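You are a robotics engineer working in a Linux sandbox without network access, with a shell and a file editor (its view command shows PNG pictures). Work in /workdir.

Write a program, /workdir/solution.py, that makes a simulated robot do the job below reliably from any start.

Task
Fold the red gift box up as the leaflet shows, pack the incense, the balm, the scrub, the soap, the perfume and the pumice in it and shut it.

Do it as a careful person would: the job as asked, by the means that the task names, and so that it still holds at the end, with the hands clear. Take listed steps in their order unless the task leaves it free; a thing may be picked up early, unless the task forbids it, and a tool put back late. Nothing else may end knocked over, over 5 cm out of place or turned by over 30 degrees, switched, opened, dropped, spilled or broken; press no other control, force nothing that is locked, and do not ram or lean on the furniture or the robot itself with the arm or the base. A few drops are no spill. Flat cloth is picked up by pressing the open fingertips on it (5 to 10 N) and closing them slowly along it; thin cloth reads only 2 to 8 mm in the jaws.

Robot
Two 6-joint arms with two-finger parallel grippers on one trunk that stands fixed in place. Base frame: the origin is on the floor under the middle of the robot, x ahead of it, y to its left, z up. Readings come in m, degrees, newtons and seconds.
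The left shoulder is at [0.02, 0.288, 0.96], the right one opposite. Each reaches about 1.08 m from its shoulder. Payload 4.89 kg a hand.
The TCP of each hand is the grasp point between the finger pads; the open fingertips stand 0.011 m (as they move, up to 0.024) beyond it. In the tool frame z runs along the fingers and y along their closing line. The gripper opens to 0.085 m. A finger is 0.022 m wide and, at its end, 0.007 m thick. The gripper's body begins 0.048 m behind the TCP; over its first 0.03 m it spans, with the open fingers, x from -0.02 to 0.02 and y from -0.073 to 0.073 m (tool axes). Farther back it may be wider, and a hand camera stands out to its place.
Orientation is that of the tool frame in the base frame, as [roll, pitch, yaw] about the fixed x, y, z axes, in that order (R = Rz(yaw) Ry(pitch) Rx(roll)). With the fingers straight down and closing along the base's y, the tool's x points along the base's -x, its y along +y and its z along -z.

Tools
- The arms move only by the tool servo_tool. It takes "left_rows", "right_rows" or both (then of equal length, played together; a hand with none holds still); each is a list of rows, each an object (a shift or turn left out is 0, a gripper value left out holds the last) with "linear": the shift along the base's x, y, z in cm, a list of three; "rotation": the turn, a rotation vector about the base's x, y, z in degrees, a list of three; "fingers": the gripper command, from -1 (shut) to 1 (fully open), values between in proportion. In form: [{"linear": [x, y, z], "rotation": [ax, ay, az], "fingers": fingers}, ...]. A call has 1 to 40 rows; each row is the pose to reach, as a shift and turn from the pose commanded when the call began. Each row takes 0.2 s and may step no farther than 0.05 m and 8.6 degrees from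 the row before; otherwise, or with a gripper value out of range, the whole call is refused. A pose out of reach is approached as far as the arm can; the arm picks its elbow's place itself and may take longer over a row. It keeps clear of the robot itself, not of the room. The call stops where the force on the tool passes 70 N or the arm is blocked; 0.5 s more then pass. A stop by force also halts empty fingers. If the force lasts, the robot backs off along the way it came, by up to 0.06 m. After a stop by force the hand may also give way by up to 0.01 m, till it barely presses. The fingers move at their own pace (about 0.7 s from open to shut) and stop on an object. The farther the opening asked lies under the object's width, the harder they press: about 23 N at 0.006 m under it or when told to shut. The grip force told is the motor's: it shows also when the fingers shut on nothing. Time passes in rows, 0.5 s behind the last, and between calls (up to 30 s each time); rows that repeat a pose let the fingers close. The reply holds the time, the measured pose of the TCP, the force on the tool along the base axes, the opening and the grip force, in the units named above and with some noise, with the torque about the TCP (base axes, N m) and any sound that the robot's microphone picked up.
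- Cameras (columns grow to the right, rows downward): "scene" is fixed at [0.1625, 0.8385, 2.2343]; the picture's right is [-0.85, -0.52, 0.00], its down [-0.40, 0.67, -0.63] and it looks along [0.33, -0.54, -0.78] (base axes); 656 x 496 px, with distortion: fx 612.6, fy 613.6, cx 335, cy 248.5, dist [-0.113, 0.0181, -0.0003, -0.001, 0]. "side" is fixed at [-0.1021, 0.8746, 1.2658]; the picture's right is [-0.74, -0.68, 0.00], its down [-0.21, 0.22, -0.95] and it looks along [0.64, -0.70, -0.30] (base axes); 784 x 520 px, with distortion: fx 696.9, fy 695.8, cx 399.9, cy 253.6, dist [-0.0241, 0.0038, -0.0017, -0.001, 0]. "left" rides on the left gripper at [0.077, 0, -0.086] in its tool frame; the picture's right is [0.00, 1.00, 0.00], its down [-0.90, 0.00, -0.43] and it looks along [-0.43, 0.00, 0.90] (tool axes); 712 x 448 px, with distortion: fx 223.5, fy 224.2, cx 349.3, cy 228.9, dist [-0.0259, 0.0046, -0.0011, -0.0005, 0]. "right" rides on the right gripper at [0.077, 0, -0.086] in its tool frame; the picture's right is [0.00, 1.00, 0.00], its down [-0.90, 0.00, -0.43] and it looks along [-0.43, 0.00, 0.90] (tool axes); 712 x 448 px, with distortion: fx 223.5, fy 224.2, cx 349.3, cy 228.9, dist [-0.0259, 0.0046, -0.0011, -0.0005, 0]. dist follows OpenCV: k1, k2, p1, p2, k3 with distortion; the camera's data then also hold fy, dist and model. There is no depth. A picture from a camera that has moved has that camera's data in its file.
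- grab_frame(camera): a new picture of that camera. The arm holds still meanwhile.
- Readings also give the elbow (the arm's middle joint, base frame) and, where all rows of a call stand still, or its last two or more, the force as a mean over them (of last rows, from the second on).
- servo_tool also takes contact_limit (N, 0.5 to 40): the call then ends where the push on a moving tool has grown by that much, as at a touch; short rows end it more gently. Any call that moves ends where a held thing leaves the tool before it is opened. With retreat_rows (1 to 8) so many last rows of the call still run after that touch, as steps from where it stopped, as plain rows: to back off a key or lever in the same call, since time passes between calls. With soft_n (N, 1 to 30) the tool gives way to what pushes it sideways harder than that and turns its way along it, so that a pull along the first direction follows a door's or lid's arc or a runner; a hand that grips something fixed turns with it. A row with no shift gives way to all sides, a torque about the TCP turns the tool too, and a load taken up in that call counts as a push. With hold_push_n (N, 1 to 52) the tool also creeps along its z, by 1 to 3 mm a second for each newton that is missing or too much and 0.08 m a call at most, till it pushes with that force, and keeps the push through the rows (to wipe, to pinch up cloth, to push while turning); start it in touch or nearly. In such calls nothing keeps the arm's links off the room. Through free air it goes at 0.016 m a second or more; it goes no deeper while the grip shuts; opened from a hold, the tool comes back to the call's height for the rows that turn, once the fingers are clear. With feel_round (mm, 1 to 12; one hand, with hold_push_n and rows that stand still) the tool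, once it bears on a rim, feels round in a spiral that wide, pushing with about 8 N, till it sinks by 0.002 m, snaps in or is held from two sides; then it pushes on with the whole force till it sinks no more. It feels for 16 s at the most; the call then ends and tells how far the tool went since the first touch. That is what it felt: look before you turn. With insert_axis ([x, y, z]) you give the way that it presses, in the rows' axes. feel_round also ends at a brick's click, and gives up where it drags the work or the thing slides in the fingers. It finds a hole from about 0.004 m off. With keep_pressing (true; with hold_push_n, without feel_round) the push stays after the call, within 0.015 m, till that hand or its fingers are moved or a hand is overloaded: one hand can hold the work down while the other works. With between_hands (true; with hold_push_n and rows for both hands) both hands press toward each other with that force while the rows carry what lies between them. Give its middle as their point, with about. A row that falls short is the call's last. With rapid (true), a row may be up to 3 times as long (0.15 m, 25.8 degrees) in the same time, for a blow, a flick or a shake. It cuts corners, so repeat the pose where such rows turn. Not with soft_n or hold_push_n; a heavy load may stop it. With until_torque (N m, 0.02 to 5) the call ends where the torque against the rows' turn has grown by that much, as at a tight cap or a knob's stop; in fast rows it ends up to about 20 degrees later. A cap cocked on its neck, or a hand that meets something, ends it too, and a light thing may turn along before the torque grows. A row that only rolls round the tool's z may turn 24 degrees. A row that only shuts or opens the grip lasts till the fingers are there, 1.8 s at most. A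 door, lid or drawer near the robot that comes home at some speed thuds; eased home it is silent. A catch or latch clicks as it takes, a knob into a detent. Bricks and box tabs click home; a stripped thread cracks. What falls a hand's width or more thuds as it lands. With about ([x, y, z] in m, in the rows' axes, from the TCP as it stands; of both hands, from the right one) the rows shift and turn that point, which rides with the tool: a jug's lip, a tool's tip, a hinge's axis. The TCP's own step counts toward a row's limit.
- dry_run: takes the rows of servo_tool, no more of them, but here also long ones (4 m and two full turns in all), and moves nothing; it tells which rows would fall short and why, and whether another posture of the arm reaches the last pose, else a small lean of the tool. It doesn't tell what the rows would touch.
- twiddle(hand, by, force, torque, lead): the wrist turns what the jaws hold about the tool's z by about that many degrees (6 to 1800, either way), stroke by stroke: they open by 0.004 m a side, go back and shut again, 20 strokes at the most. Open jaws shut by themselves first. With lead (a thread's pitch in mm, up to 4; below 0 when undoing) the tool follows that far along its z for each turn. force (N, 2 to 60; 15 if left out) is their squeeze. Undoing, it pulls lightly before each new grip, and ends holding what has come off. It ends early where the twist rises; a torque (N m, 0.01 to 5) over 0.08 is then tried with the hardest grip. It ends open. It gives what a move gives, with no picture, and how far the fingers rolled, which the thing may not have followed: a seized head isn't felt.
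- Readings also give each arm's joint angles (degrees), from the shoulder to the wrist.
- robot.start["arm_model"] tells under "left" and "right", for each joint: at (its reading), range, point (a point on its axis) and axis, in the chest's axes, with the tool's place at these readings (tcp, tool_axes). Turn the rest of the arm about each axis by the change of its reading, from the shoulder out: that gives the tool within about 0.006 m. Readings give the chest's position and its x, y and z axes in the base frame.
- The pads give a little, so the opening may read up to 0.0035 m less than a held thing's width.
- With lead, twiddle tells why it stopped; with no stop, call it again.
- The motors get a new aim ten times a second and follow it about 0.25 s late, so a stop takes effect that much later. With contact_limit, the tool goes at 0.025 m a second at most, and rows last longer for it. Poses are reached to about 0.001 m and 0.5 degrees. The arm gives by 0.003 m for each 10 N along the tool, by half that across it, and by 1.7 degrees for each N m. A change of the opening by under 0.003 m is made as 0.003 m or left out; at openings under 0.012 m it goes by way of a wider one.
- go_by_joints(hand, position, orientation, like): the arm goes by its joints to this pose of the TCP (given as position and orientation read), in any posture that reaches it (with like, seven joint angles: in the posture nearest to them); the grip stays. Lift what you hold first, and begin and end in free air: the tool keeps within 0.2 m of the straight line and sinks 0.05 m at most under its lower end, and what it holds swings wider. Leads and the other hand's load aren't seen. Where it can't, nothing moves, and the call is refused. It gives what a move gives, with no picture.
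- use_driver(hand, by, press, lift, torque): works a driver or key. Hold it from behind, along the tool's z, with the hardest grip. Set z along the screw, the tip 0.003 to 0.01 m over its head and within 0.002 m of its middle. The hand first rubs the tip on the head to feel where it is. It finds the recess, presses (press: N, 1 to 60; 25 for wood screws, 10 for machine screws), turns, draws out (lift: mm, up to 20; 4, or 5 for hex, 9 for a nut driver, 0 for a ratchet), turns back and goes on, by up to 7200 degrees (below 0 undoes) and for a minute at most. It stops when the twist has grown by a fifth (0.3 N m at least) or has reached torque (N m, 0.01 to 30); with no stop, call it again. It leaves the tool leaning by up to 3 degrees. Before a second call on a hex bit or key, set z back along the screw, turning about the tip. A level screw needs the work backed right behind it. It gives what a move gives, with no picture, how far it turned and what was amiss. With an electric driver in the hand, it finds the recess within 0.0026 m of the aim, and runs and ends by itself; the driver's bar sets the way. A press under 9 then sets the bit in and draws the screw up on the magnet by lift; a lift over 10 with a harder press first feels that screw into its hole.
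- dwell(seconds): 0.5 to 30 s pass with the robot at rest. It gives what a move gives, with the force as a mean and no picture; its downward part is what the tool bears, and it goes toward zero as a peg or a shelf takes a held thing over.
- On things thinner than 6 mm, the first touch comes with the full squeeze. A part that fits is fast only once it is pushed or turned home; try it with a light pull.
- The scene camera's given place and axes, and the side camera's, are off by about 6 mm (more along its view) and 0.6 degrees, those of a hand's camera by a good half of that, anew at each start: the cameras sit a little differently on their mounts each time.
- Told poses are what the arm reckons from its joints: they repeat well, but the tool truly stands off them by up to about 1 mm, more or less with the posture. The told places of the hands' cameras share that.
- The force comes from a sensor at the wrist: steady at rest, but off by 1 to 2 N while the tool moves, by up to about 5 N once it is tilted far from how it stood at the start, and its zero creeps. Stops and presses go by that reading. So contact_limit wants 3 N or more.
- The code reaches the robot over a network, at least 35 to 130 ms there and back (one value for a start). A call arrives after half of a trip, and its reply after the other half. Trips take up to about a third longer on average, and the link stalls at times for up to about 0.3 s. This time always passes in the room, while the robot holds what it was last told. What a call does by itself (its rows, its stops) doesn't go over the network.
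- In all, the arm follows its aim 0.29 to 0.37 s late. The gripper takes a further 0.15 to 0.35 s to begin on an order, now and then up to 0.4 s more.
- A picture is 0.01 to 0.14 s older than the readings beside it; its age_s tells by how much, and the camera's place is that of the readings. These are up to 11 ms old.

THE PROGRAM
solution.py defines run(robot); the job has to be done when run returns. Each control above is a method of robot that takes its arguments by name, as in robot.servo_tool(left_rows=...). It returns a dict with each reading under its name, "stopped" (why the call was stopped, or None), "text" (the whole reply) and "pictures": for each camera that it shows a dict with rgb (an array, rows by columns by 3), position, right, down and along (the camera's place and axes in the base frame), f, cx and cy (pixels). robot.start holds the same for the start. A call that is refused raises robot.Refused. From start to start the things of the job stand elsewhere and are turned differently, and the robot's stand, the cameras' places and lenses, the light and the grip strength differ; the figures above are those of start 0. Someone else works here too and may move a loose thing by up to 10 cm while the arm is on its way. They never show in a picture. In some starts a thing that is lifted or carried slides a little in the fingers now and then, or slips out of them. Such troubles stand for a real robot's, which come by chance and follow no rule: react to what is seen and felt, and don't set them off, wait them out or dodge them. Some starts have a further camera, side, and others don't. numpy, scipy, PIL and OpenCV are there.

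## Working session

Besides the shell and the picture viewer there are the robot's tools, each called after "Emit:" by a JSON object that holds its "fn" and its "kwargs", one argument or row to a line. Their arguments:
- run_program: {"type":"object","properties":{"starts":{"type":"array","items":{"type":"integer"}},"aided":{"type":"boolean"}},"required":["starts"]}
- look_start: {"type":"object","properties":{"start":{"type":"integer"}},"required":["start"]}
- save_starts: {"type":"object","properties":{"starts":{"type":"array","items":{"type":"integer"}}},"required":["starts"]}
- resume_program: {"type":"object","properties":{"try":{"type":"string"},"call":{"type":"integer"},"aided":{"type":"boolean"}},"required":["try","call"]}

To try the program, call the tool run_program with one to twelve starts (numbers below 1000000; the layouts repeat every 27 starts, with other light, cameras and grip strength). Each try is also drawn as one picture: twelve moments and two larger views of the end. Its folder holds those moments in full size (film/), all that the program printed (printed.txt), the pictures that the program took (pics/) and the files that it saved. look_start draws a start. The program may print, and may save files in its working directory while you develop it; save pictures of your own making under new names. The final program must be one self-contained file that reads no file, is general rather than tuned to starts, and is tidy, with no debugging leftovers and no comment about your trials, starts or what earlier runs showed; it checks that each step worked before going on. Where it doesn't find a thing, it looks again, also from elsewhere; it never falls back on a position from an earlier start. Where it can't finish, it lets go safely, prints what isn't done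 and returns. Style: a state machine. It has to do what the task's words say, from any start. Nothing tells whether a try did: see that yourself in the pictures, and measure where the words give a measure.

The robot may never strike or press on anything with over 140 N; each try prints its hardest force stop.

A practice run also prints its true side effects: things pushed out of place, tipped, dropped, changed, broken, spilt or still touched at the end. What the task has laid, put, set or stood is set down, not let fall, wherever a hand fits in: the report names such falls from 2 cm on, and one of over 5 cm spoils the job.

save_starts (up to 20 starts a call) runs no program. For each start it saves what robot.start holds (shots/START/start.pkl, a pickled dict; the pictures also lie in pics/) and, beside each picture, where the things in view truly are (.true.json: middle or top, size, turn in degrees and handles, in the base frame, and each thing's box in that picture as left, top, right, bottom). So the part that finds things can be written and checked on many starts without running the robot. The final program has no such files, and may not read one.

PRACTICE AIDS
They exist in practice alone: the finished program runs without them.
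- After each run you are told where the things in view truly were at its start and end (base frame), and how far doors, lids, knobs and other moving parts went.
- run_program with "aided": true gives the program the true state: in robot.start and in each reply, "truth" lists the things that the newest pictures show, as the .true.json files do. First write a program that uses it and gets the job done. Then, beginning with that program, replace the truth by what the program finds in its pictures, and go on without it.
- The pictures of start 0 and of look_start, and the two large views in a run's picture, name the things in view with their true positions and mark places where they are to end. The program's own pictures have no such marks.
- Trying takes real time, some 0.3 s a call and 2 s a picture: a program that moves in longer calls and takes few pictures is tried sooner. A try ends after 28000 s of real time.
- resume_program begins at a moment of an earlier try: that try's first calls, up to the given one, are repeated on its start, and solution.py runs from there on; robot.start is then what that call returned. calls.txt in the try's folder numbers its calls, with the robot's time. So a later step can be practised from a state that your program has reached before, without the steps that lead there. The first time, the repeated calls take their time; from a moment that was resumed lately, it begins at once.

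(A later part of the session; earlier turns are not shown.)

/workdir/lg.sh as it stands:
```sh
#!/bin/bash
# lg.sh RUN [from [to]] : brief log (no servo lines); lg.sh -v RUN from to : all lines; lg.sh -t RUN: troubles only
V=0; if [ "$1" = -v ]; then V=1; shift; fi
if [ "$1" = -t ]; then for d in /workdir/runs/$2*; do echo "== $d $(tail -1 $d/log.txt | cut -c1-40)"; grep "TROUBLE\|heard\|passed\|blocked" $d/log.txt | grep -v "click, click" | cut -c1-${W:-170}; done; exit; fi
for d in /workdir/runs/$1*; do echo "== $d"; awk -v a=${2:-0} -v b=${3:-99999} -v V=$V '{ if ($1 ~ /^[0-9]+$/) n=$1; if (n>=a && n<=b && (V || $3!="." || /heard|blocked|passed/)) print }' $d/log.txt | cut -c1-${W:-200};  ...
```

```bash
cd /workdir && W=170 ./lg.sh -v 050 430 451 | grep -v "^    *[a-z]"; W=170 ./lg.sh -v 050 334 339; grep -n "" runs/050_start3/calls.txt | sed -n '1,3p;434,440p' | cut -c1-200
```

```text
== /workdir/runs/050_start3
 430   983   . take<pack l F[-0.  0. -1.] w67.2  
 431   986   . touch<take l F[-1. -0. -1.] w67.2  
 432   988   . grip<take l F[-0. -0. -1.] w44.8  
 433   989   . take<pack l F[-0. -0. -1.] w44.8  
 434   990   . take<pack l F[-1. -1. -2.] w44.8 scrub[0.908, 0.261, 0.781] 
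 435   995   . set_down<_set l F[ 0.  0. -1.] w44.8 scrub[0.716, 0.036, 0.822] 
 436   997   . set_down<_set l F[-0. -0. -1.] w44.8 scrub[0.699, 0.016, 0.82] 
 437  1000   . touch<set_down l F[-1. -1. -0.] w44.0 scrub[0.697, 0.017, 0.77] 
 438  1002   . touch<set_down l F[-1. -0.  1.] w44.0 scrub[0.697, 0.016, 0.758] 
 439  1008   . set_down<_set l F[ 0. -0. -0.] w44.0 scrub[0.892, 0.241, 0.798] 
 440  1010   . set_down<_set l F[-0.  0. -1.] w44.0 scrub[0.91, 0.261, 0.798] 
 441  1012   . touch<set_down l F[ 0. -0. -1.] w44.0 scrub[0.91, 0.261, 0.767] 
 442  1014   . touch<set_down l F[-0. -1. -0.] w44.0 scrub[0.91, 0.261, 0.755] 
 443  1016   . set_down<_set l F[-0. -0. -2.] w44.0 scrub[0.91, 0.261, 0.798] 
 444  1018   . touch<set_down l F[ 0. -0. -1.] w44.0 scrub[0.91, 0.261, 0.767] 
 445  1020   . touch<set_down l F[ 0. -0.  0.] w44.0 scrub[0.91, 0.261, 0.755] 
 446  1023   . set_down<_set l F[-0. -0. -1.] w44.0 scrub[0.91, 0.261, 0.798] 
 447  1025   . touch<set_down l F[-0.  0. -1.] w44.0 scrub[0.911, 0.261, 0.767] 
 448  1027   . touch<set_down l F[0. 0. 0.] w44.0 scrub[0.911, 0.261, 0.756] row 6 (left hand): TOUCH as much
 449  1028   . grip<set_down l F[ 0.  0. -0.] w51.6 scrub[0.911, 0.26, 0.751] 
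 450  1030   . set_down<_set l F[-1. -1. -0.] w51.6  
 450  1030 set scrub {'name': 'scrub', 'centre': [0.911, 0.26, 0.751], 'size': [0.045, 0.045, 0.022], 'yaw': 27.0, 'tilt': 0, 'foot_top_z': [0.74, 0.762]}
 451  1034   . touch<withdraw l F[-0. -1. -1.] w51.6  
 451  1034 TROUBLE pack the scrub met no ground -> survey
== /workdir/runs/050_start3
 334   763   . grip<take l F[-1. -0. -0.] w44.8  
 335   764   . take<pack l F[-1. -0. -0.] w44.8  
 336   765   . take<pack l F[-0. -0. -1.] w44.8 incense[1.02, 0.349, 0.781] 
 337   769   . set_down<_set l F[ 0.  0. -1.] w27.2 incense[0.89, 0.126, 0.751] row 19 (left hand): the held thing left the tool; the comma
 338   774   . set_down<_set l F[-0. -0. -1.] w0.0  
 339   778   . touch<withdraw l F[-0. -1. -1.] w0.0  
 339   778 TROUBLE pack stopped in row 19 (left hand): the held thing left the tool; the commanded pose is now the measured one -> survey
1:1 3.3 s servo_tool
2:2 3.3 s grab_frame
3:3 3.4 s grab_frame
434:434 989.8 s servo_tool
435:435 995.4 s servo_tool
436:436 997.2 s servo_tool
437:437 1000.4 s servo_tool
438:438 1002.3 s servo_tool
439:439 1007.9 s servo_tool
440:440 1009.8 s servo_tool
```

```bash
cd /workdir && wc -l src/*.py && cat mk.sh
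```

```text
   70 src/a_geom.py
  180 src/b_arms.py
  110 src/c_model.py
  280 src/d_vision.py
  106 src/e_scene.py
  359 src/f_fold.py
  199 src/g_pack.py
  376 src/h_job.py
   90 src/x_dev.py
 1770 total
#!/bin/bash
# mk.sh [dev [STOP_STATE|-] [state.pkl]]   (no args: the final program)
cd /workdir; cat src/[a-w]_*.py > solution.py
if [ "$1" = dev ]; then cat src/x_dev.py >> solution.py
python3 - "$2" "$3" >> solution.py <<'P'
import sys,pickle
stop,f=sys.argv[1:3]; h=''
if f:
    st=pickle.load(open(f,'rb')); st['n']=int(f[-7:-4]); h=pickle.dumps(st).hex()
print('STOP=%r\nRESUME=%r'%('' if stop=='-' else stop,h))
P
fi
python3 -m py_compile solution.py; date
```

```bash
cd /workdir && cat src/g_pack.py src/h_job.py
```

```text
Grasp = namedtuple("Grasp", "hand spin lean width upright")  # spin: from the item's length to the camera's side
SLOTS = {"incense": (-0.055, 0.022), "balm": (0.0, 0.030), "scrub": (0.055, 0.022),
         "soap": (-0.049, -0.034), "perfume": (0.0, -0.031), "pumice": (0.049, -0.034)}
WIDE, NARROW = 0.022, 0.006  # how much wider than an item the fingers open
EMPTY = 0.012  # fingers that shut farther hold no item


def grasps_of(name):
    """The ways to hold an item. Only the upright ones fit into the box; the others reach farther."""
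    kind = KINDS[name]
    for quarter, skew, lean in itertools.product(range(4), range(-30, 46, 15) if is_tin(name) else (0, -12, 12), range(-30, 41, 10)):
        width = kind.length if quarter % 2 else kind.width
        yield Grasp(None, 90 * quarter + skew, lean, width, -10 <= lean <= 20 and width == kind.width and (is_tin(name) or not skew))


def grasp_pose(item, grasp, room):
    """The pose that holds an item, with the fingers open by `room`. They lean only about their closing line."""
    side, (c, s) = np.r_[cs(item.yaw + grasp.spin), 0], cs(grasp.lean)
    R = tool_axes(-UP * c + side * s, side)
    tips = item.p + 0.014 * UP + R[:, 2] * (0.008 - HALF_FINGER * abs(s)) / c
    return tips_at(tips, R, grasp.width)._replace(w=grasp.width + room)


def clearance(pose, points):
    """How far points stay from the hand's fingers, body and camera."""
    x, y, z = ((points - tips_of(pose)) @ pose.R).T
    y, back = np.abs(y), -z
    outer = pose.w / 2 + np.interp(back, [0.015, 0.051, 0.09], [PAD, 0.031, 0.055])
    fingers = [np.abs(x) - np.interp(back, [0.03, 0.06, 0.1], [HALF_FINGER, 0.02, 0.04]), y - outer, z]
    camera = [np.abs(x - 0.06) - 0.04, y - 0.03, 0.075 - back]
    return min(np.max(part, axis=0).min(initial=1.0) for part in (fingers, camera))


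class Packer:
    """Picks items up and sets them down."""

    def __init__(self, arms, scene):
        self.arms, self.scene = arms, scene
        self.held, self.dropped = None, set()

    def reaches(self, hand, pose, box):
        """Whether the arm gets to a pose and back, clear of the room beyond the table's ends and of the raised lid."""
        arms, ends = self.arms, np.add(self.scene.table.ends, (0.035, -0.02))
        if not all(arms.reaches(hand, shifted(pose, by), ends) for by in (0, 0.04 * UP, -0.09 * pose.R[:, 2])):
            return False
        return cKDTree(box.edges()).query(arms.forearm(hand, pose))[0].min() > 0.08

    def park(self, *hands):
        """Take hands up and out of the way."""
        arms, level = self.arms, self.scene.table.z
        poses = {hand: overview_pose(hand, 0, level) for hand in hands}
        paths = {hand: arms.way_over(hand, pose, level + 0.25) for hand, pose in poses.items() if np.linalg.norm(pose.p - arms.aim[hand].p) > 0.01}
        if paths:
            arms.move_both(paths)

    def grasp_for(self, item, box, upright=False):
        """The best way to take an item, and how wide to open; None if there is none."""
        points, options = self.scene.obstacles(item.name, box), []
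        points = points[np.linalg.norm(points[:, :2] - item.p[:2], axis=1) < 0.2]
        for grasp, room in itertools.product(grasps_of(item.name), (WIDE, WIDE / 2)):
            gap = clearance(grasp_pose(item, grasp, room), points)
            if gap > -0.008 and (grasp.upright or not upright):
                skewed = grasp.spin % 90 > 0 and not is_tin(item.name)
                cost = abs(grasp.lean) / 10 + 4 * (not grasp.upright) + 3 * skewed + 2 * (room < WIDE)
                cost += 1000 * max(0.005 - gap, 0) + 0.5 * cs(item.yaw + grasp.spin)[0]
                options += [(cost + 6 * ((hand == "left") != (item.p[1] > 0)), grasp._replace(hand=hand), room) for hand in HANDS]
        for _, grasp, room in sorted(options, key=lambda option: option[0]):
            if self.reaches(grasp.hand, grasp_pose(item, grasp, room), box):
                return grasp, room
        return None

    def has_room(self, name, grasp, room):
        scene = self.scene
        return clearance(grasp_pose(scene.items[name], grasp, room), scene.obstacles(name, scene.box)) > 0

    def level_between(self, a, b):
        """How high a hand with an item has to pass between two points."""
        edges = self.scene.box.edges()
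        line = np.linspace(a[:2], b[:2], 12)
        near = np.linalg.norm(edges[:, None, :2] - line, axis=2).min(axis=1) < 0.07
        return max(edges[near, 2].max(initial=0), self.scene.table.z + 0.018) + 0.047

    def low_way(self, hand, pose):
        """Poses that carry a load to above a pose, no higher than the things below require."""
        rows = [self.arms.aim[hand]] + self.arms.rows_through(hand, self.arms.way_over(hand, pose, 0))
        levels = [self.level_between(a.p, b.p) for a, b in zip(rows[:1] + rows, rows[1:] + rows[-1:])]
        levels = np.minimum(np.maximum.accumulate(levels), np.maximum.accumulate(levels[::-1])[::-1])
        return [at_height(row, level) for row, level in zip(rows, levels)]

    def hover(self, name):
        """Bring a hand over an item, until its camera finds the item where the hand expects it."""
        arms, scene = self.arms, self.scene
        for _ in range(4):
            item = scene.items[name]
            plan = self.grasp_for(item, scene.box)
            if not plan:
                raise Trouble("the %s can't be reached" % name)
            grasp, room = plan
            pose = grasp_pose(item, grasp, room)
            pose = shifted(pose, -0.09 * pose.R[:, 2])
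            self.park(*(hand for hand in HANDS if hand != grasp.hand))
            arms.arrive(grasp.hand, *arms.way_over(grasp.hand, pose, self.level_between(arms.aim[grasp.hand].p, pose.p) + 0.03))
            found = scene.sight(grasp.hand, name)
            if not found:
                raise Trouble("the %s is not where it was" % name)
            twist = (found.yaw - item.yaw + 90) % 180 - 90
            scene.items[name] = found._replace(yaw=item.yaw + twist)
            if np.linalg.norm(found.p - item.p) < 0.008 and abs(twist) < 8:
                return grasp, room
        raise Trouble("the %s doesn't stay in one place" % name)

    def take(self, name, grasp, room):
        arms, hand = self.arms, grasp.hand
        pose = grasp_pose(self.scene.items[name], grasp, room)
        arms.arrive(hand, shifted(pose, -0.09 * pose.R[:, 2]), shifted(pose, -0.06 * pose.R[:, 2]))
        if arms.touch(hand, pose.p - arms.aim[hand].p, limit=6, step=0.005):
            if np.linalg.norm(arms.aim[hand].p - pose.p) > 0.005:
                raise Trouble("a finger came down on something at the %s" % name)
            arms.move(hand, shifted(pose, 0.003 * UP))
        arms.grip(hand, 0.0)
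        arms.move(hand, arms.aim[hand], rest=1)
        if not -0.006 < arms.measured(hand).w - grasp.width < 0.003:
            arms.grip(hand, pose.w)
            raise Trouble("the %s is not between the fingers" % name)
        arms.carrying, self.held = True, (name, grasp)
        arms.move(hand, shifted(arms.aim[hand], 0.03 * UP), step=0.015)

    def set_down(self, item, grasp, slid=0.016):
        """Carry what the hand holds to where `item` is to lie, feel it onto the ground and let go.

        It may have `slid` down in the fingers; a touch that comes sooner still is one on something else."""
        arms, hand = self.arms, grasp.hand
        pose = grasp_pose(item, grasp, NARROW)
        arms.arrive(hand, *self.low_way(hand, pose._replace(w=0.0)))
        if arms.measured(hand).w < EMPTY:
            raise Trouble("the %s has slipped from the fingers" % item.name)
        early = arms.touch(hand, pose.p + 0.006 * UP - arms.aim[hand].p, limit=6, step=0.005)
        if not early and not arms.touch(hand, -0.012 * UP, limit=4, step=0.002):
            raise Trouble("the %s met no ground" % item.name)
        if arms.aim[hand].p[2] > pose.p[2] + slid:
            raise Trouble("the %s came down on something" % item.name)
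        arms.grip(hand, pose.w)
        arms.carrying, self.held = False, None
        self.scene.items[item.name] = item
        arms.arrive(hand, shifted(arms.aim[hand], -0.03 * pose.R[:, 2]), shifted(arms.aim[hand], -0.09 * pose.R[:, 2]), step=0.015)

    def put_back(self):
        """What a hand still holds goes back to where it was taken from."""
        name, grasp = self.held
        if self.arms.measured(grasp.hand).w < EMPTY:
            self.arms.carrying, self.held = False, None
            self.dropped.add(name)
        else:
            self.set_down(self.scene.items[name], grasp, slid=np.inf)

    def spot_for(self, name, grasp, in_the_way, is_handy):
        """The nearest free place on the table where an item is out of the way and handy."""
        box, table = self.scene.box, self.scene.table
        item, points = self.scene.items[name], self.scene.obstacles(name, box)
        spots = Grid((table.edge + 0.06, table.ends[0] + 0.07), (table.edge + 0.4, table.ends[1] - 0.07), 0.015).xy.reshape(-1, 2)
        gaps = cKDTree(points[:, :2]).query(spots)[0]
        order = np.argsort(np.linalg.norm(spots - item.p[:2], axis=1) + 3 * np.maximum(0.075 - gaps, 0))
        for spot in spots[order][gaps[order] > 0.045]:
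            moved = item._replace(p=np.append(spot, table.z))
            if not in_the_way(moved, 0.02):
                for yaw in item.yaw + np.array([0, 30, -30, 60, -60, 90, -90, 135, -135, 180]):
                    moved = moved._replace(yaw=yaw)
                    pose = grasp_pose(moved, grasp, NARROW)
                    if clearance(pose, points) > 0.01 and self.reaches(grasp.hand, pose, box):
                        if all(is_handy(shifted(moved, by * AHEAD)) for by in (0.02, 0)):
                            return moved
        raise Trouble("there is no free place for the %s" % name)

    def slot_for(self, name, grasp):
        """Where the item goes in the box: its own slot, or the nearest that leaves room for it and the hand. None if none does."""
        box = self.scene.box
        points = self.scene.obstacles(name, box)
        points = points[np.linalg.norm(points[:, :2] - box.origin[:2], axis=1) < 0.25]
        tree, options = cKDTree(points[points[:, 2] < box.origin[2] + 0.03, :2]), []
        for du, dv, quarter in itertools.product(SLOT_SHIFTS, SLOT_SHIFTS, range(4)):
            item = Item(name, box.at(SLOTS[name][0] + du, SLOTS[name][1] + dv, CARD), box.heading + 90 * quarter - grasp.spin, 1.0)
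            if is_inside(box, item, 0.0):
                gap = min(clearance(grasp_pose(item, grasp, NARROW), points) + 0.002, tree.query(item_rim(item)[:, :2])[0].min())
                if gap > 0.002 and tree.query(item.p[:2])[0] > KINDS[name].width / 2 + 0.002:
                    options.append((np.hypot(du, dv) + 0.05 * (quarter % 2 != is_tin(name)) + 3 * max(0.005 - gap, 0), item))
        for _, item in sorted(options, key=lambda option: option[0]):
            if self.reaches(grasp.hand, grasp_pose(item, grasp, NARROW), box):
                return item
        return None


SLOT_SHIFTS = [0] + [sign * shift for shift in (0.003, 0.007, 0.015, 0.03, 0.055, 0.08, 0.105) for sign in (1, -1)]


def is_inside(box, item, slack):
    """Whether an item lies within the part of the floor panel that the lid's wings and flap leave free."""
    return (np.abs(box.local(item_rim(item))[:, :2]) < np.add((0.087, 0.062), slack)).all()


TABLE_HEIGHT = 0.75  # a usual one, for the first look
TRIES = 4
FOLDED = {**dict.fromkeys((name for name in PANELS if name.split()[-1] not in ("tab", "lid")), 90), **ON_FLOOR, "flap": 50}
STATES = {"survey": "finding the box and the six things",
          "clear": "moving things out of the box's way",
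          "align": "sliding the box to where it is worked on",
          "calibrate": "measuring the blank",
          "far_side": "folding up the far side",
          "near_side": "folding up the near side",
          "back_ears": "folding in the back ears",
          "front_ears": "folding in the front ears",
          "front_wall": "raising the front wall",
          "lock": "locking the inner wall",
          "back_wall": "raising the back wall",
          "far_wing": "folding in the lid's far wing",
          "near_wing": "folding in the lid's near wing",
          "flap": "folding in the lid's flap",
          "tray_down": "standing the box on its floor again",
          "pack": "packing the six things",
          "inspect": "checking that nothing is left out",
          "shut": "shutting the lid"}


class Job:
    """The state machine: each state is a method that checks its own result and returns the next state."""

    def __init__(self, robot):
        self.arms = Arms(robot)
        self.scene = Scene(robot, self.arms)
        self.folder, self.packer = Folder(self.arms, self.scene), Packer(self.arms, self.scene)
        self.troubles = (Trouble, robot.Refused)
        self.failures, self.visits = Counter(), Counter()
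        self.resume, self.packed, self.fresh = "calibrate", [], False

    box = property(lambda self: self.scene.box)

    def run(self, state="survey"):
        while state:
            try:
                self.visits[state] += 1
                state = getattr(self, state)()
            except self.troubles as trouble:
                state = self.after_trouble(state, trouble)

    def after_trouble(self, state, trouble):
        """Let go, and tell the state to go on with: the same again, a new survey, or none."""
        print("Trouble in %s: %s" % (STATES[state], trouble))
        self.failures[state, len(self.packed)] += 1
        if not any(self.tries_to_withdraw() for _ in range(TRIES)) or self.failures[state, len(self.packed)] >= TRIES:
            names = list(STATES)
            pending = names[names.index(self.resume if state in names[:3] else state):]
            print("Not done: %s. Packed: %s." % ("; ".join(STATES[name] for name in pending), ", ".join(self.packed) or "nothing"))
            return None
        if isinstance(trouble, Astray) or state in ("pack", "inspect"):
            self.resume = "pack" if self.scene.folded and self.loose_items() else state
            return "survey"
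        return "survey" if state == "clear" else state

    def tries_to_withdraw(self):
        try:
            self.withdraw()
        except self.troubles as trouble:
            print("Trouble in letting go: %s" % trouble)
            return False
        return True

    def withdraw(self):
        """Put back what is held, open fingers that pinch card, and rise clear of everything."""
        arms = self.arms
        arms.pressing.clear()
        self.fresh = False
        if self.packer.held:
            self.packer.put_back()
        for hand in HANDS:
            arms.sync(hand)
            if arms.measured(hand).w > arms.aim[hand].w + 0.002:
                arms.grip(hand, arms.measured(hand).w + 0.012)
            if self.scene.box and arms.aim[hand].p[2] < self.folder.safe_level():
                arms.touch(hand, UP * (self.folder.safe_level() - arms.aim[hand].p[2]), limit=30, step=0.01)
        apart = (arms.aim["left"].p - arms.aim["right"].p) * (1, 1, 0)
        if np.linalg.norm(apart) < 0.25:
            arms.move_both({hand: [shifted(arms.aim[hand], way * unit(apart))] for hand, way in zip(HANDS, (0.06, -0.06))})

    # Looking

    def overview(self, number):
        level = self.scene.table.z if self.scene.table else TABLE_HEIGHT
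        poses = {hand: overview_pose(hand, number, level) for hand in HANDS}
        self.arms.move_both({hand: self.arms.way_over(hand, pose, pose.p[2] - 0.1) for hand, pose in poses.items()}, rest=3)
        self.fresh = False
        return [self.scene.view(hand) for hand in HANDS]

    def locate(self, doubted=()):
        if self.scene.folded:
            views = self.overview(0)
        else:
            views = self.folder.views_from({hand: self.folder.lookout(hand) for hand in HANDS})
        self.scene.track(views, doubted)
        self.fresh = True

    def along_edge(self, inset, angles):
        table, sign = self.scene.table, -np.sign(self.box.V[1])
        return Box([table.edge + inset, 0.04 * sign, table.z], -90 * sign, angles)

    def work_place(self):
        """Along the table's front edge, with the near flaps beyond it; once it is folded, wholly on the table."""
        return self.along_edge(0.12 if self.scene.folded else 0.052, self.box.angles)

    def is_placed(self, tolerance):
        goal, folded = self.work_place(), self.scene.folded
        misses = [np.abs(self.box.at(0, v) - goal.at(0, v))[:2] for v in (-FLOOR_V, FLOOR_V if folded else FLAP_V)]
        return (np.max(misses, axis=0) < tolerance * np.array([1.5 if folded else 1, 2])).all()

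    def begin(self, *doubted):
        """Every step on the box starts from a fresh look, with both hands above it."""
        if not self.fresh:
            self.locate(doubted)
        self.fresh = False
        if not self.is_placed(0.02 if self.scene.rocks or self.scene.folded else 0.012):
            raise Astray("the box lies away from its place")

    def check(self, **expected):
        """Look whether panels stand as they should: each is given with its likely, least and greatest angle."""
        expected = {name.replace("_", " "): angles for name, angles in expected.items()}
        self.box.angles.update({name: angles[0] for name, angles in expected.items()})
        self.locate(expected)
        for name, (_, least, most) in expected.items():
            if not least <= self.box.angles[name] <= most:
                raise Trouble("the %s stands at %.0f degrees" % (name, self.box.angles[name]))

    def in_the_way(self, item, margin=0.0):
        """Whether an item lies where the box slides along, or where the fingers work round it."""
        box, goal, rim = self.box, self.work_place(), item_rim(item)
        u, v, _ = goal.local(rim).T
        if not self.scene.folded and ((u > -0.195 - margin) & (v > -0.232 - margin) & (v < 0.37 + margin)).any():
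            return True
        gaps = []
        for t in np.linspace(0, 1, 9):
            moved = Box(box.origin + t * (goal.origin - box.origin), box.heading + t * (goal.heading - box.heading), box.angles)
            gaps.append(min(-cv2.pointPolygonTest(cv2.convexHull(np.float32(panel[:, :2])), tuple(item.p[:2]), True) for panel in moved.corners()))
        reach = np.linalg.norm((rim - item.p)[:, :2], axis=1).max() + 0.015 + margin
        return min(gaps) < (reach if margin else min(reach, gaps[0] - 0.002))

    def loose_items(self):
        return [name for name in KINDS if name not in self.packed]

    def is_handy(self, item):
        """Whether an item can be taken upright when the box stands ready to be packed."""
        box = self.along_edge(0.12, self.box.angles if self.scene.folded else {**self.box.angles, **FOLDED})
        return self.packer.grasp_for(item, box, upright=True) is not None

    def blocking_items(self):
        """The items that lie in the way, and those that are easier to get at before the lid stands up."""
        def is_awkward(item):
            return not self.scene.folded and not self.is_handy(item) and self.packer.grasp_for(item, self.box)

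        items = [self.scene.items[name] for name in self.loose_items()]
        items = [item for item in items if not (self.scene.folded and is_inside(self.box, item, 0.02))]
        return [item.name for item in items if self.in_the_way(item) or is_awkward(item)]

    # States

    def survey(self):
        scene, again = self.scene, self.failures["survey", len(self.packed)]
        views = self.overview(2 * again)
        if self.resume == "calibrate" and (again or not scene.table):
            scene.box, scene.table = find_blank(views, TABLE_HEIGHT), None
            self.box.origin[2] = self.folder.feel_table()
        scene.track(views)
        views += self.overview(2 * again + 1)
        if scene.track(views[2:]) > 0.03:
            raise Trouble("the box has moved")
        scene.table = scene.table or Table(views, self.box)
        scene.find_items(views + [scene.view("scene")], self.loose_items())
        return "clear" if self.blocking_items() else "align"

    def clear(self):
        if self.visits["clear"] > 2 * TRIES:
            raise Trouble("things keep lying in the way")
        for name in self.blocking_items():
            grasp, room = self.packer.hover(name)
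            self.shift_item(name, grasp, room)
        return "survey"

    def shift_item(self, name, grasp, room):
        spot = self.packer.spot_for(name, grasp, self.in_the_way, self.is_handy)
        self.packer.take(name, grasp, room)
        self.packer.set_down(spot, grasp)

    def align(self):
        for _ in range(8):
            if self.is_placed(0.007):
                return self.resume
            (self.folder.tow if self.scene.locked else self.folder.drag)(self.work_place())
            self.locate()
        raise Trouble("the box doesn't follow the fingers")

    def calibrate(self):
        """Opposed views of the flat blank tell how the hands' cameras sit."""
        scene, views = self.scene, []
        for spin, u, z in ((90, -0.06, 0.12), (180, 0.04, 0.14), (-50, 0.07, 0.20), (0, 0, 0.17)):
            views += self.folder.views_from({hand: self.folder.lookout(hand, spin, u, z) for hand in HANDS})
        scene.box, agreeing = fit_outline(self.box, views, {"x": 0.01, "y": 0.01, "heading": 2}, HANDS, bleed_spread=0.5)
        if agreeing < 0.8 * sum(len(view.outline_matches(self.box, 12)[0]) for view in views):
            raise Trouble("the views of the blank don't agree")
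        table = Table(self.overview(0), self.box)
        if abs(table.edge - scene.table.edge) < 0.015:
            scene.table.edge = table.edge
        scene.calibrated, self.resume = True, "far_side"
        self.locate()
        return "align"

    def far_side(self):
        self.begin("far side")
        folder = self.folder
        folder.hold(folder.back, 0.03, 0.0, toward=35, lean=30)
        box = self.box
        folder.fold_flat(folder.front, Flap(box.at(-FLOOR_U, -0.035, CARD / 2), -box.U, WALL, -box.V, box.U), box.angles["far side"], 150, 0.0025)
        folder.let_go(folder.back)
        self.check(far_side=(76, 60, 100))
        return "near_side"

    def near_side(self):
        self.begin("near side")
        folder = self.folder
        folder.hold(folder.back, -0.02, 0.02)
        box = self.box
        folder.fold_overhang(folder.front, Flap(box.at(FLOOR_U, -0.03, CARD / 2), box.U, WALL, -box.V, box.U, 0.0), 157)
        folder.let_go(folder.back)
        self.check(near_side=(78, 60, 100))
        return "back_ears"

    def fold_ears(self, end, hand, holder, sv):
        ears = {"far %s ear" % end: -1, "near %s ear" % end: 1}
        self.begin(*ears)
        self.folder.hold(holder, 0.0, -sv * 0.105, force=20)
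        for name, su in ears.items():
            if self.box.angles[name] < 70:
                self.folder.fold_ear(hand, su, sv)
        self.folder.let_go(holder)
        self.check(**dict.fromkeys(ears, (88, 70, 110)))

    def back_ears(self):
        self.fold_ears("back", self.folder.back, self.folder.front, 1)
        return "front_ears"

    def front_ears(self):
        self.fold_ears("front", self.folder.front, self.folder.back, -1)
        return "front_wall"

    def front_wall(self):
        self.begin("front wall")
        folder = self.folder
        folder.hold(folder.back, 0.0, 0.03)
        box = self.box
        flap = Flap(box.at(0, -FLOOR_V, CARD / 2), -box.V, WALL + WALL_TOP + INNER_WALL, box.U, -box.V)
        folder.fold_flat(folder.front, flap, box.angles["front wall"], 96, 0.002)
        folder.let_go(folder.back)
        self.check(front_wall=(44, 30, 85))
        return "lock"

    def lock(self):
        self.begin("front wall")
        folder = self.folder
        folder.hold_side(folder.back)
        box = self.box
        folder.fold_flat(folder.front, Flap(box.at(FLOOR_U, -0.03, CARD / 2), box.U, WALL, -box.V, box.U, 0.0), 70, 90, 0.002)
        box.angles.update({"wall top": 38, "inner wall": 20})
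        self.arms.clicks = 0
        folder.roll_front(folder.front)
        folder.seat_tabs(folder.back, folder.front)
        if not self.arms.clicks:
            raise Trouble("the tabs didn't click home")
        self.scene.locked = ("front wall", "wall top", "inner wall", "far side", "near side", "far front ear", "near front ear")
        box.angles.update(dict.fromkeys(self.scene.locked, 90.0))
        return "back_wall"

    def back_wall(self):
        self.begin("back wall")
        folder = self.folder
        folder.hold(folder.front, 0.0, 0.03)
        box, end = self.box, FLAP_V + FLAP
        u = max(0.068, box.at(0, end)[0] - self.scene.table.edge + 0.016)
        folder.fold_overhang(folder.back, Flap(box.at(u, FLOOR_V, CARD / 2), box.V, end - FLOOR_V, box.U, box.V, 0.0), 96, 20, 0.03)
        folder.let_go(folder.front)
        self.check(back_wall=(33, 22, 50))
        self.scene.rocks = True
        return "far_wing"

    def far_wing(self):
        self.begin("far wing")
        folder = self.folder
        folder.hold_lid(0.02, 0.1865, toward=35, lean=30)
        box = self.box
        folder.fold_flat(folder.back, Flap(box.at(-WING_U, 0.2215, CARD / 2), -box.U, WING, box.V, box.U), box.angles["far wing"], 178, 0.0025)
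        folder.free_lid()
        self.check(far_wing=(92, 82, 110))
        return "near_wing"

    def near_wing(self):
        self.begin("near wing")
        folder = self.folder
        folder.hold_lid(-0.02, 0.18)
        box = self.box
        folder.fold_overhang(folder.back, Flap(box.at(WING_U, 0.2215, CARD / 2), box.U, WING, box.V, box.U, 0.0), 178)
        folder.free_lid()
        self.check(near_wing=(92, 82, 110))
        return "flap"

    def flap(self):
        self.begin("flap")
        folder = self.folder
        folder.hold_lid(-0.02, 0.18)
        box = self.box
        folder.fold_flat(folder.back, Flap(box.at(-0.02, FLAP_V, CARD / 2), box.V, FLAP, box.U, box.V), box.angles["flap"], 100, 0.003)
        folder.free_lid()
        self.check(flap=(51, 38, 70))
        return "tray_down"

    def tray_down(self):
        self.begin()
        if self.box.angles["floor"]:
            self.folder.lower_tray()
        self.check(back_wall=(32, 15, 50))
        self.scene.rocks, self.scene.folded, self.resume = False, True, "pack"
        return "survey"

    def pack(self):
        """The next item goes into the box, by way of a handier place if need be. One that fell in is laid in anew."""
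        name, packer, scene = self.loose_items()[0], self.packer, self.scene
        self.begin()
        for _ in range(TRIES):
            grasp, room = packer.hover(name)
            redo = name in packer.dropped and grasp.upright and packer.has_room(name, grasp, room)
            if is_inside(self.box, scene.items[name], 0.002) and not redo:
                break
            packer.dropped.discard(name)
            slot = packer.slot_for(name, grasp) if grasp.upright else None
            if not slot:
                self.shift_item(name, grasp, room)
                continue
            packer.take(name, grasp, room)
            packer.set_down(slot, grasp)
            item = scene.sight(grasp.hand, name)
            if item and is_inside(self.box, item, 0.004):
                break
        else:
            raise Trouble("the %s is not in the box" % name)
        self.packed.append(name)
        return "pack" if self.loose_items() else "inspect"

    def inspect(self):
        views = self.overview(0)
        self.scene.track(views)
        strays = self.scene.strays(views)
        self.packed = [name for name in self.packed if name not in strays]
        if strays:
            raise Trouble("the %s lies outside the box" % " and the ".join(strays))
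        return "shut"

    def shut(self):
        self.begin("back wall", "lid")
        folder = self.folder
        if self.box.angles["back wall"] + self.box.angles["lid"] < 150:
            folder.swing_lid(folder.back, folder.front)
        folder.tuck(folder.front, folder.back)
        self.box.angles.update({"back wall": 87, "flap": 87})
        self.check(lid=(92, 84, 102))
        print("Done: the box is folded, packed and shut.")
        return None


def run(robot):
    Job(robot).run()
```

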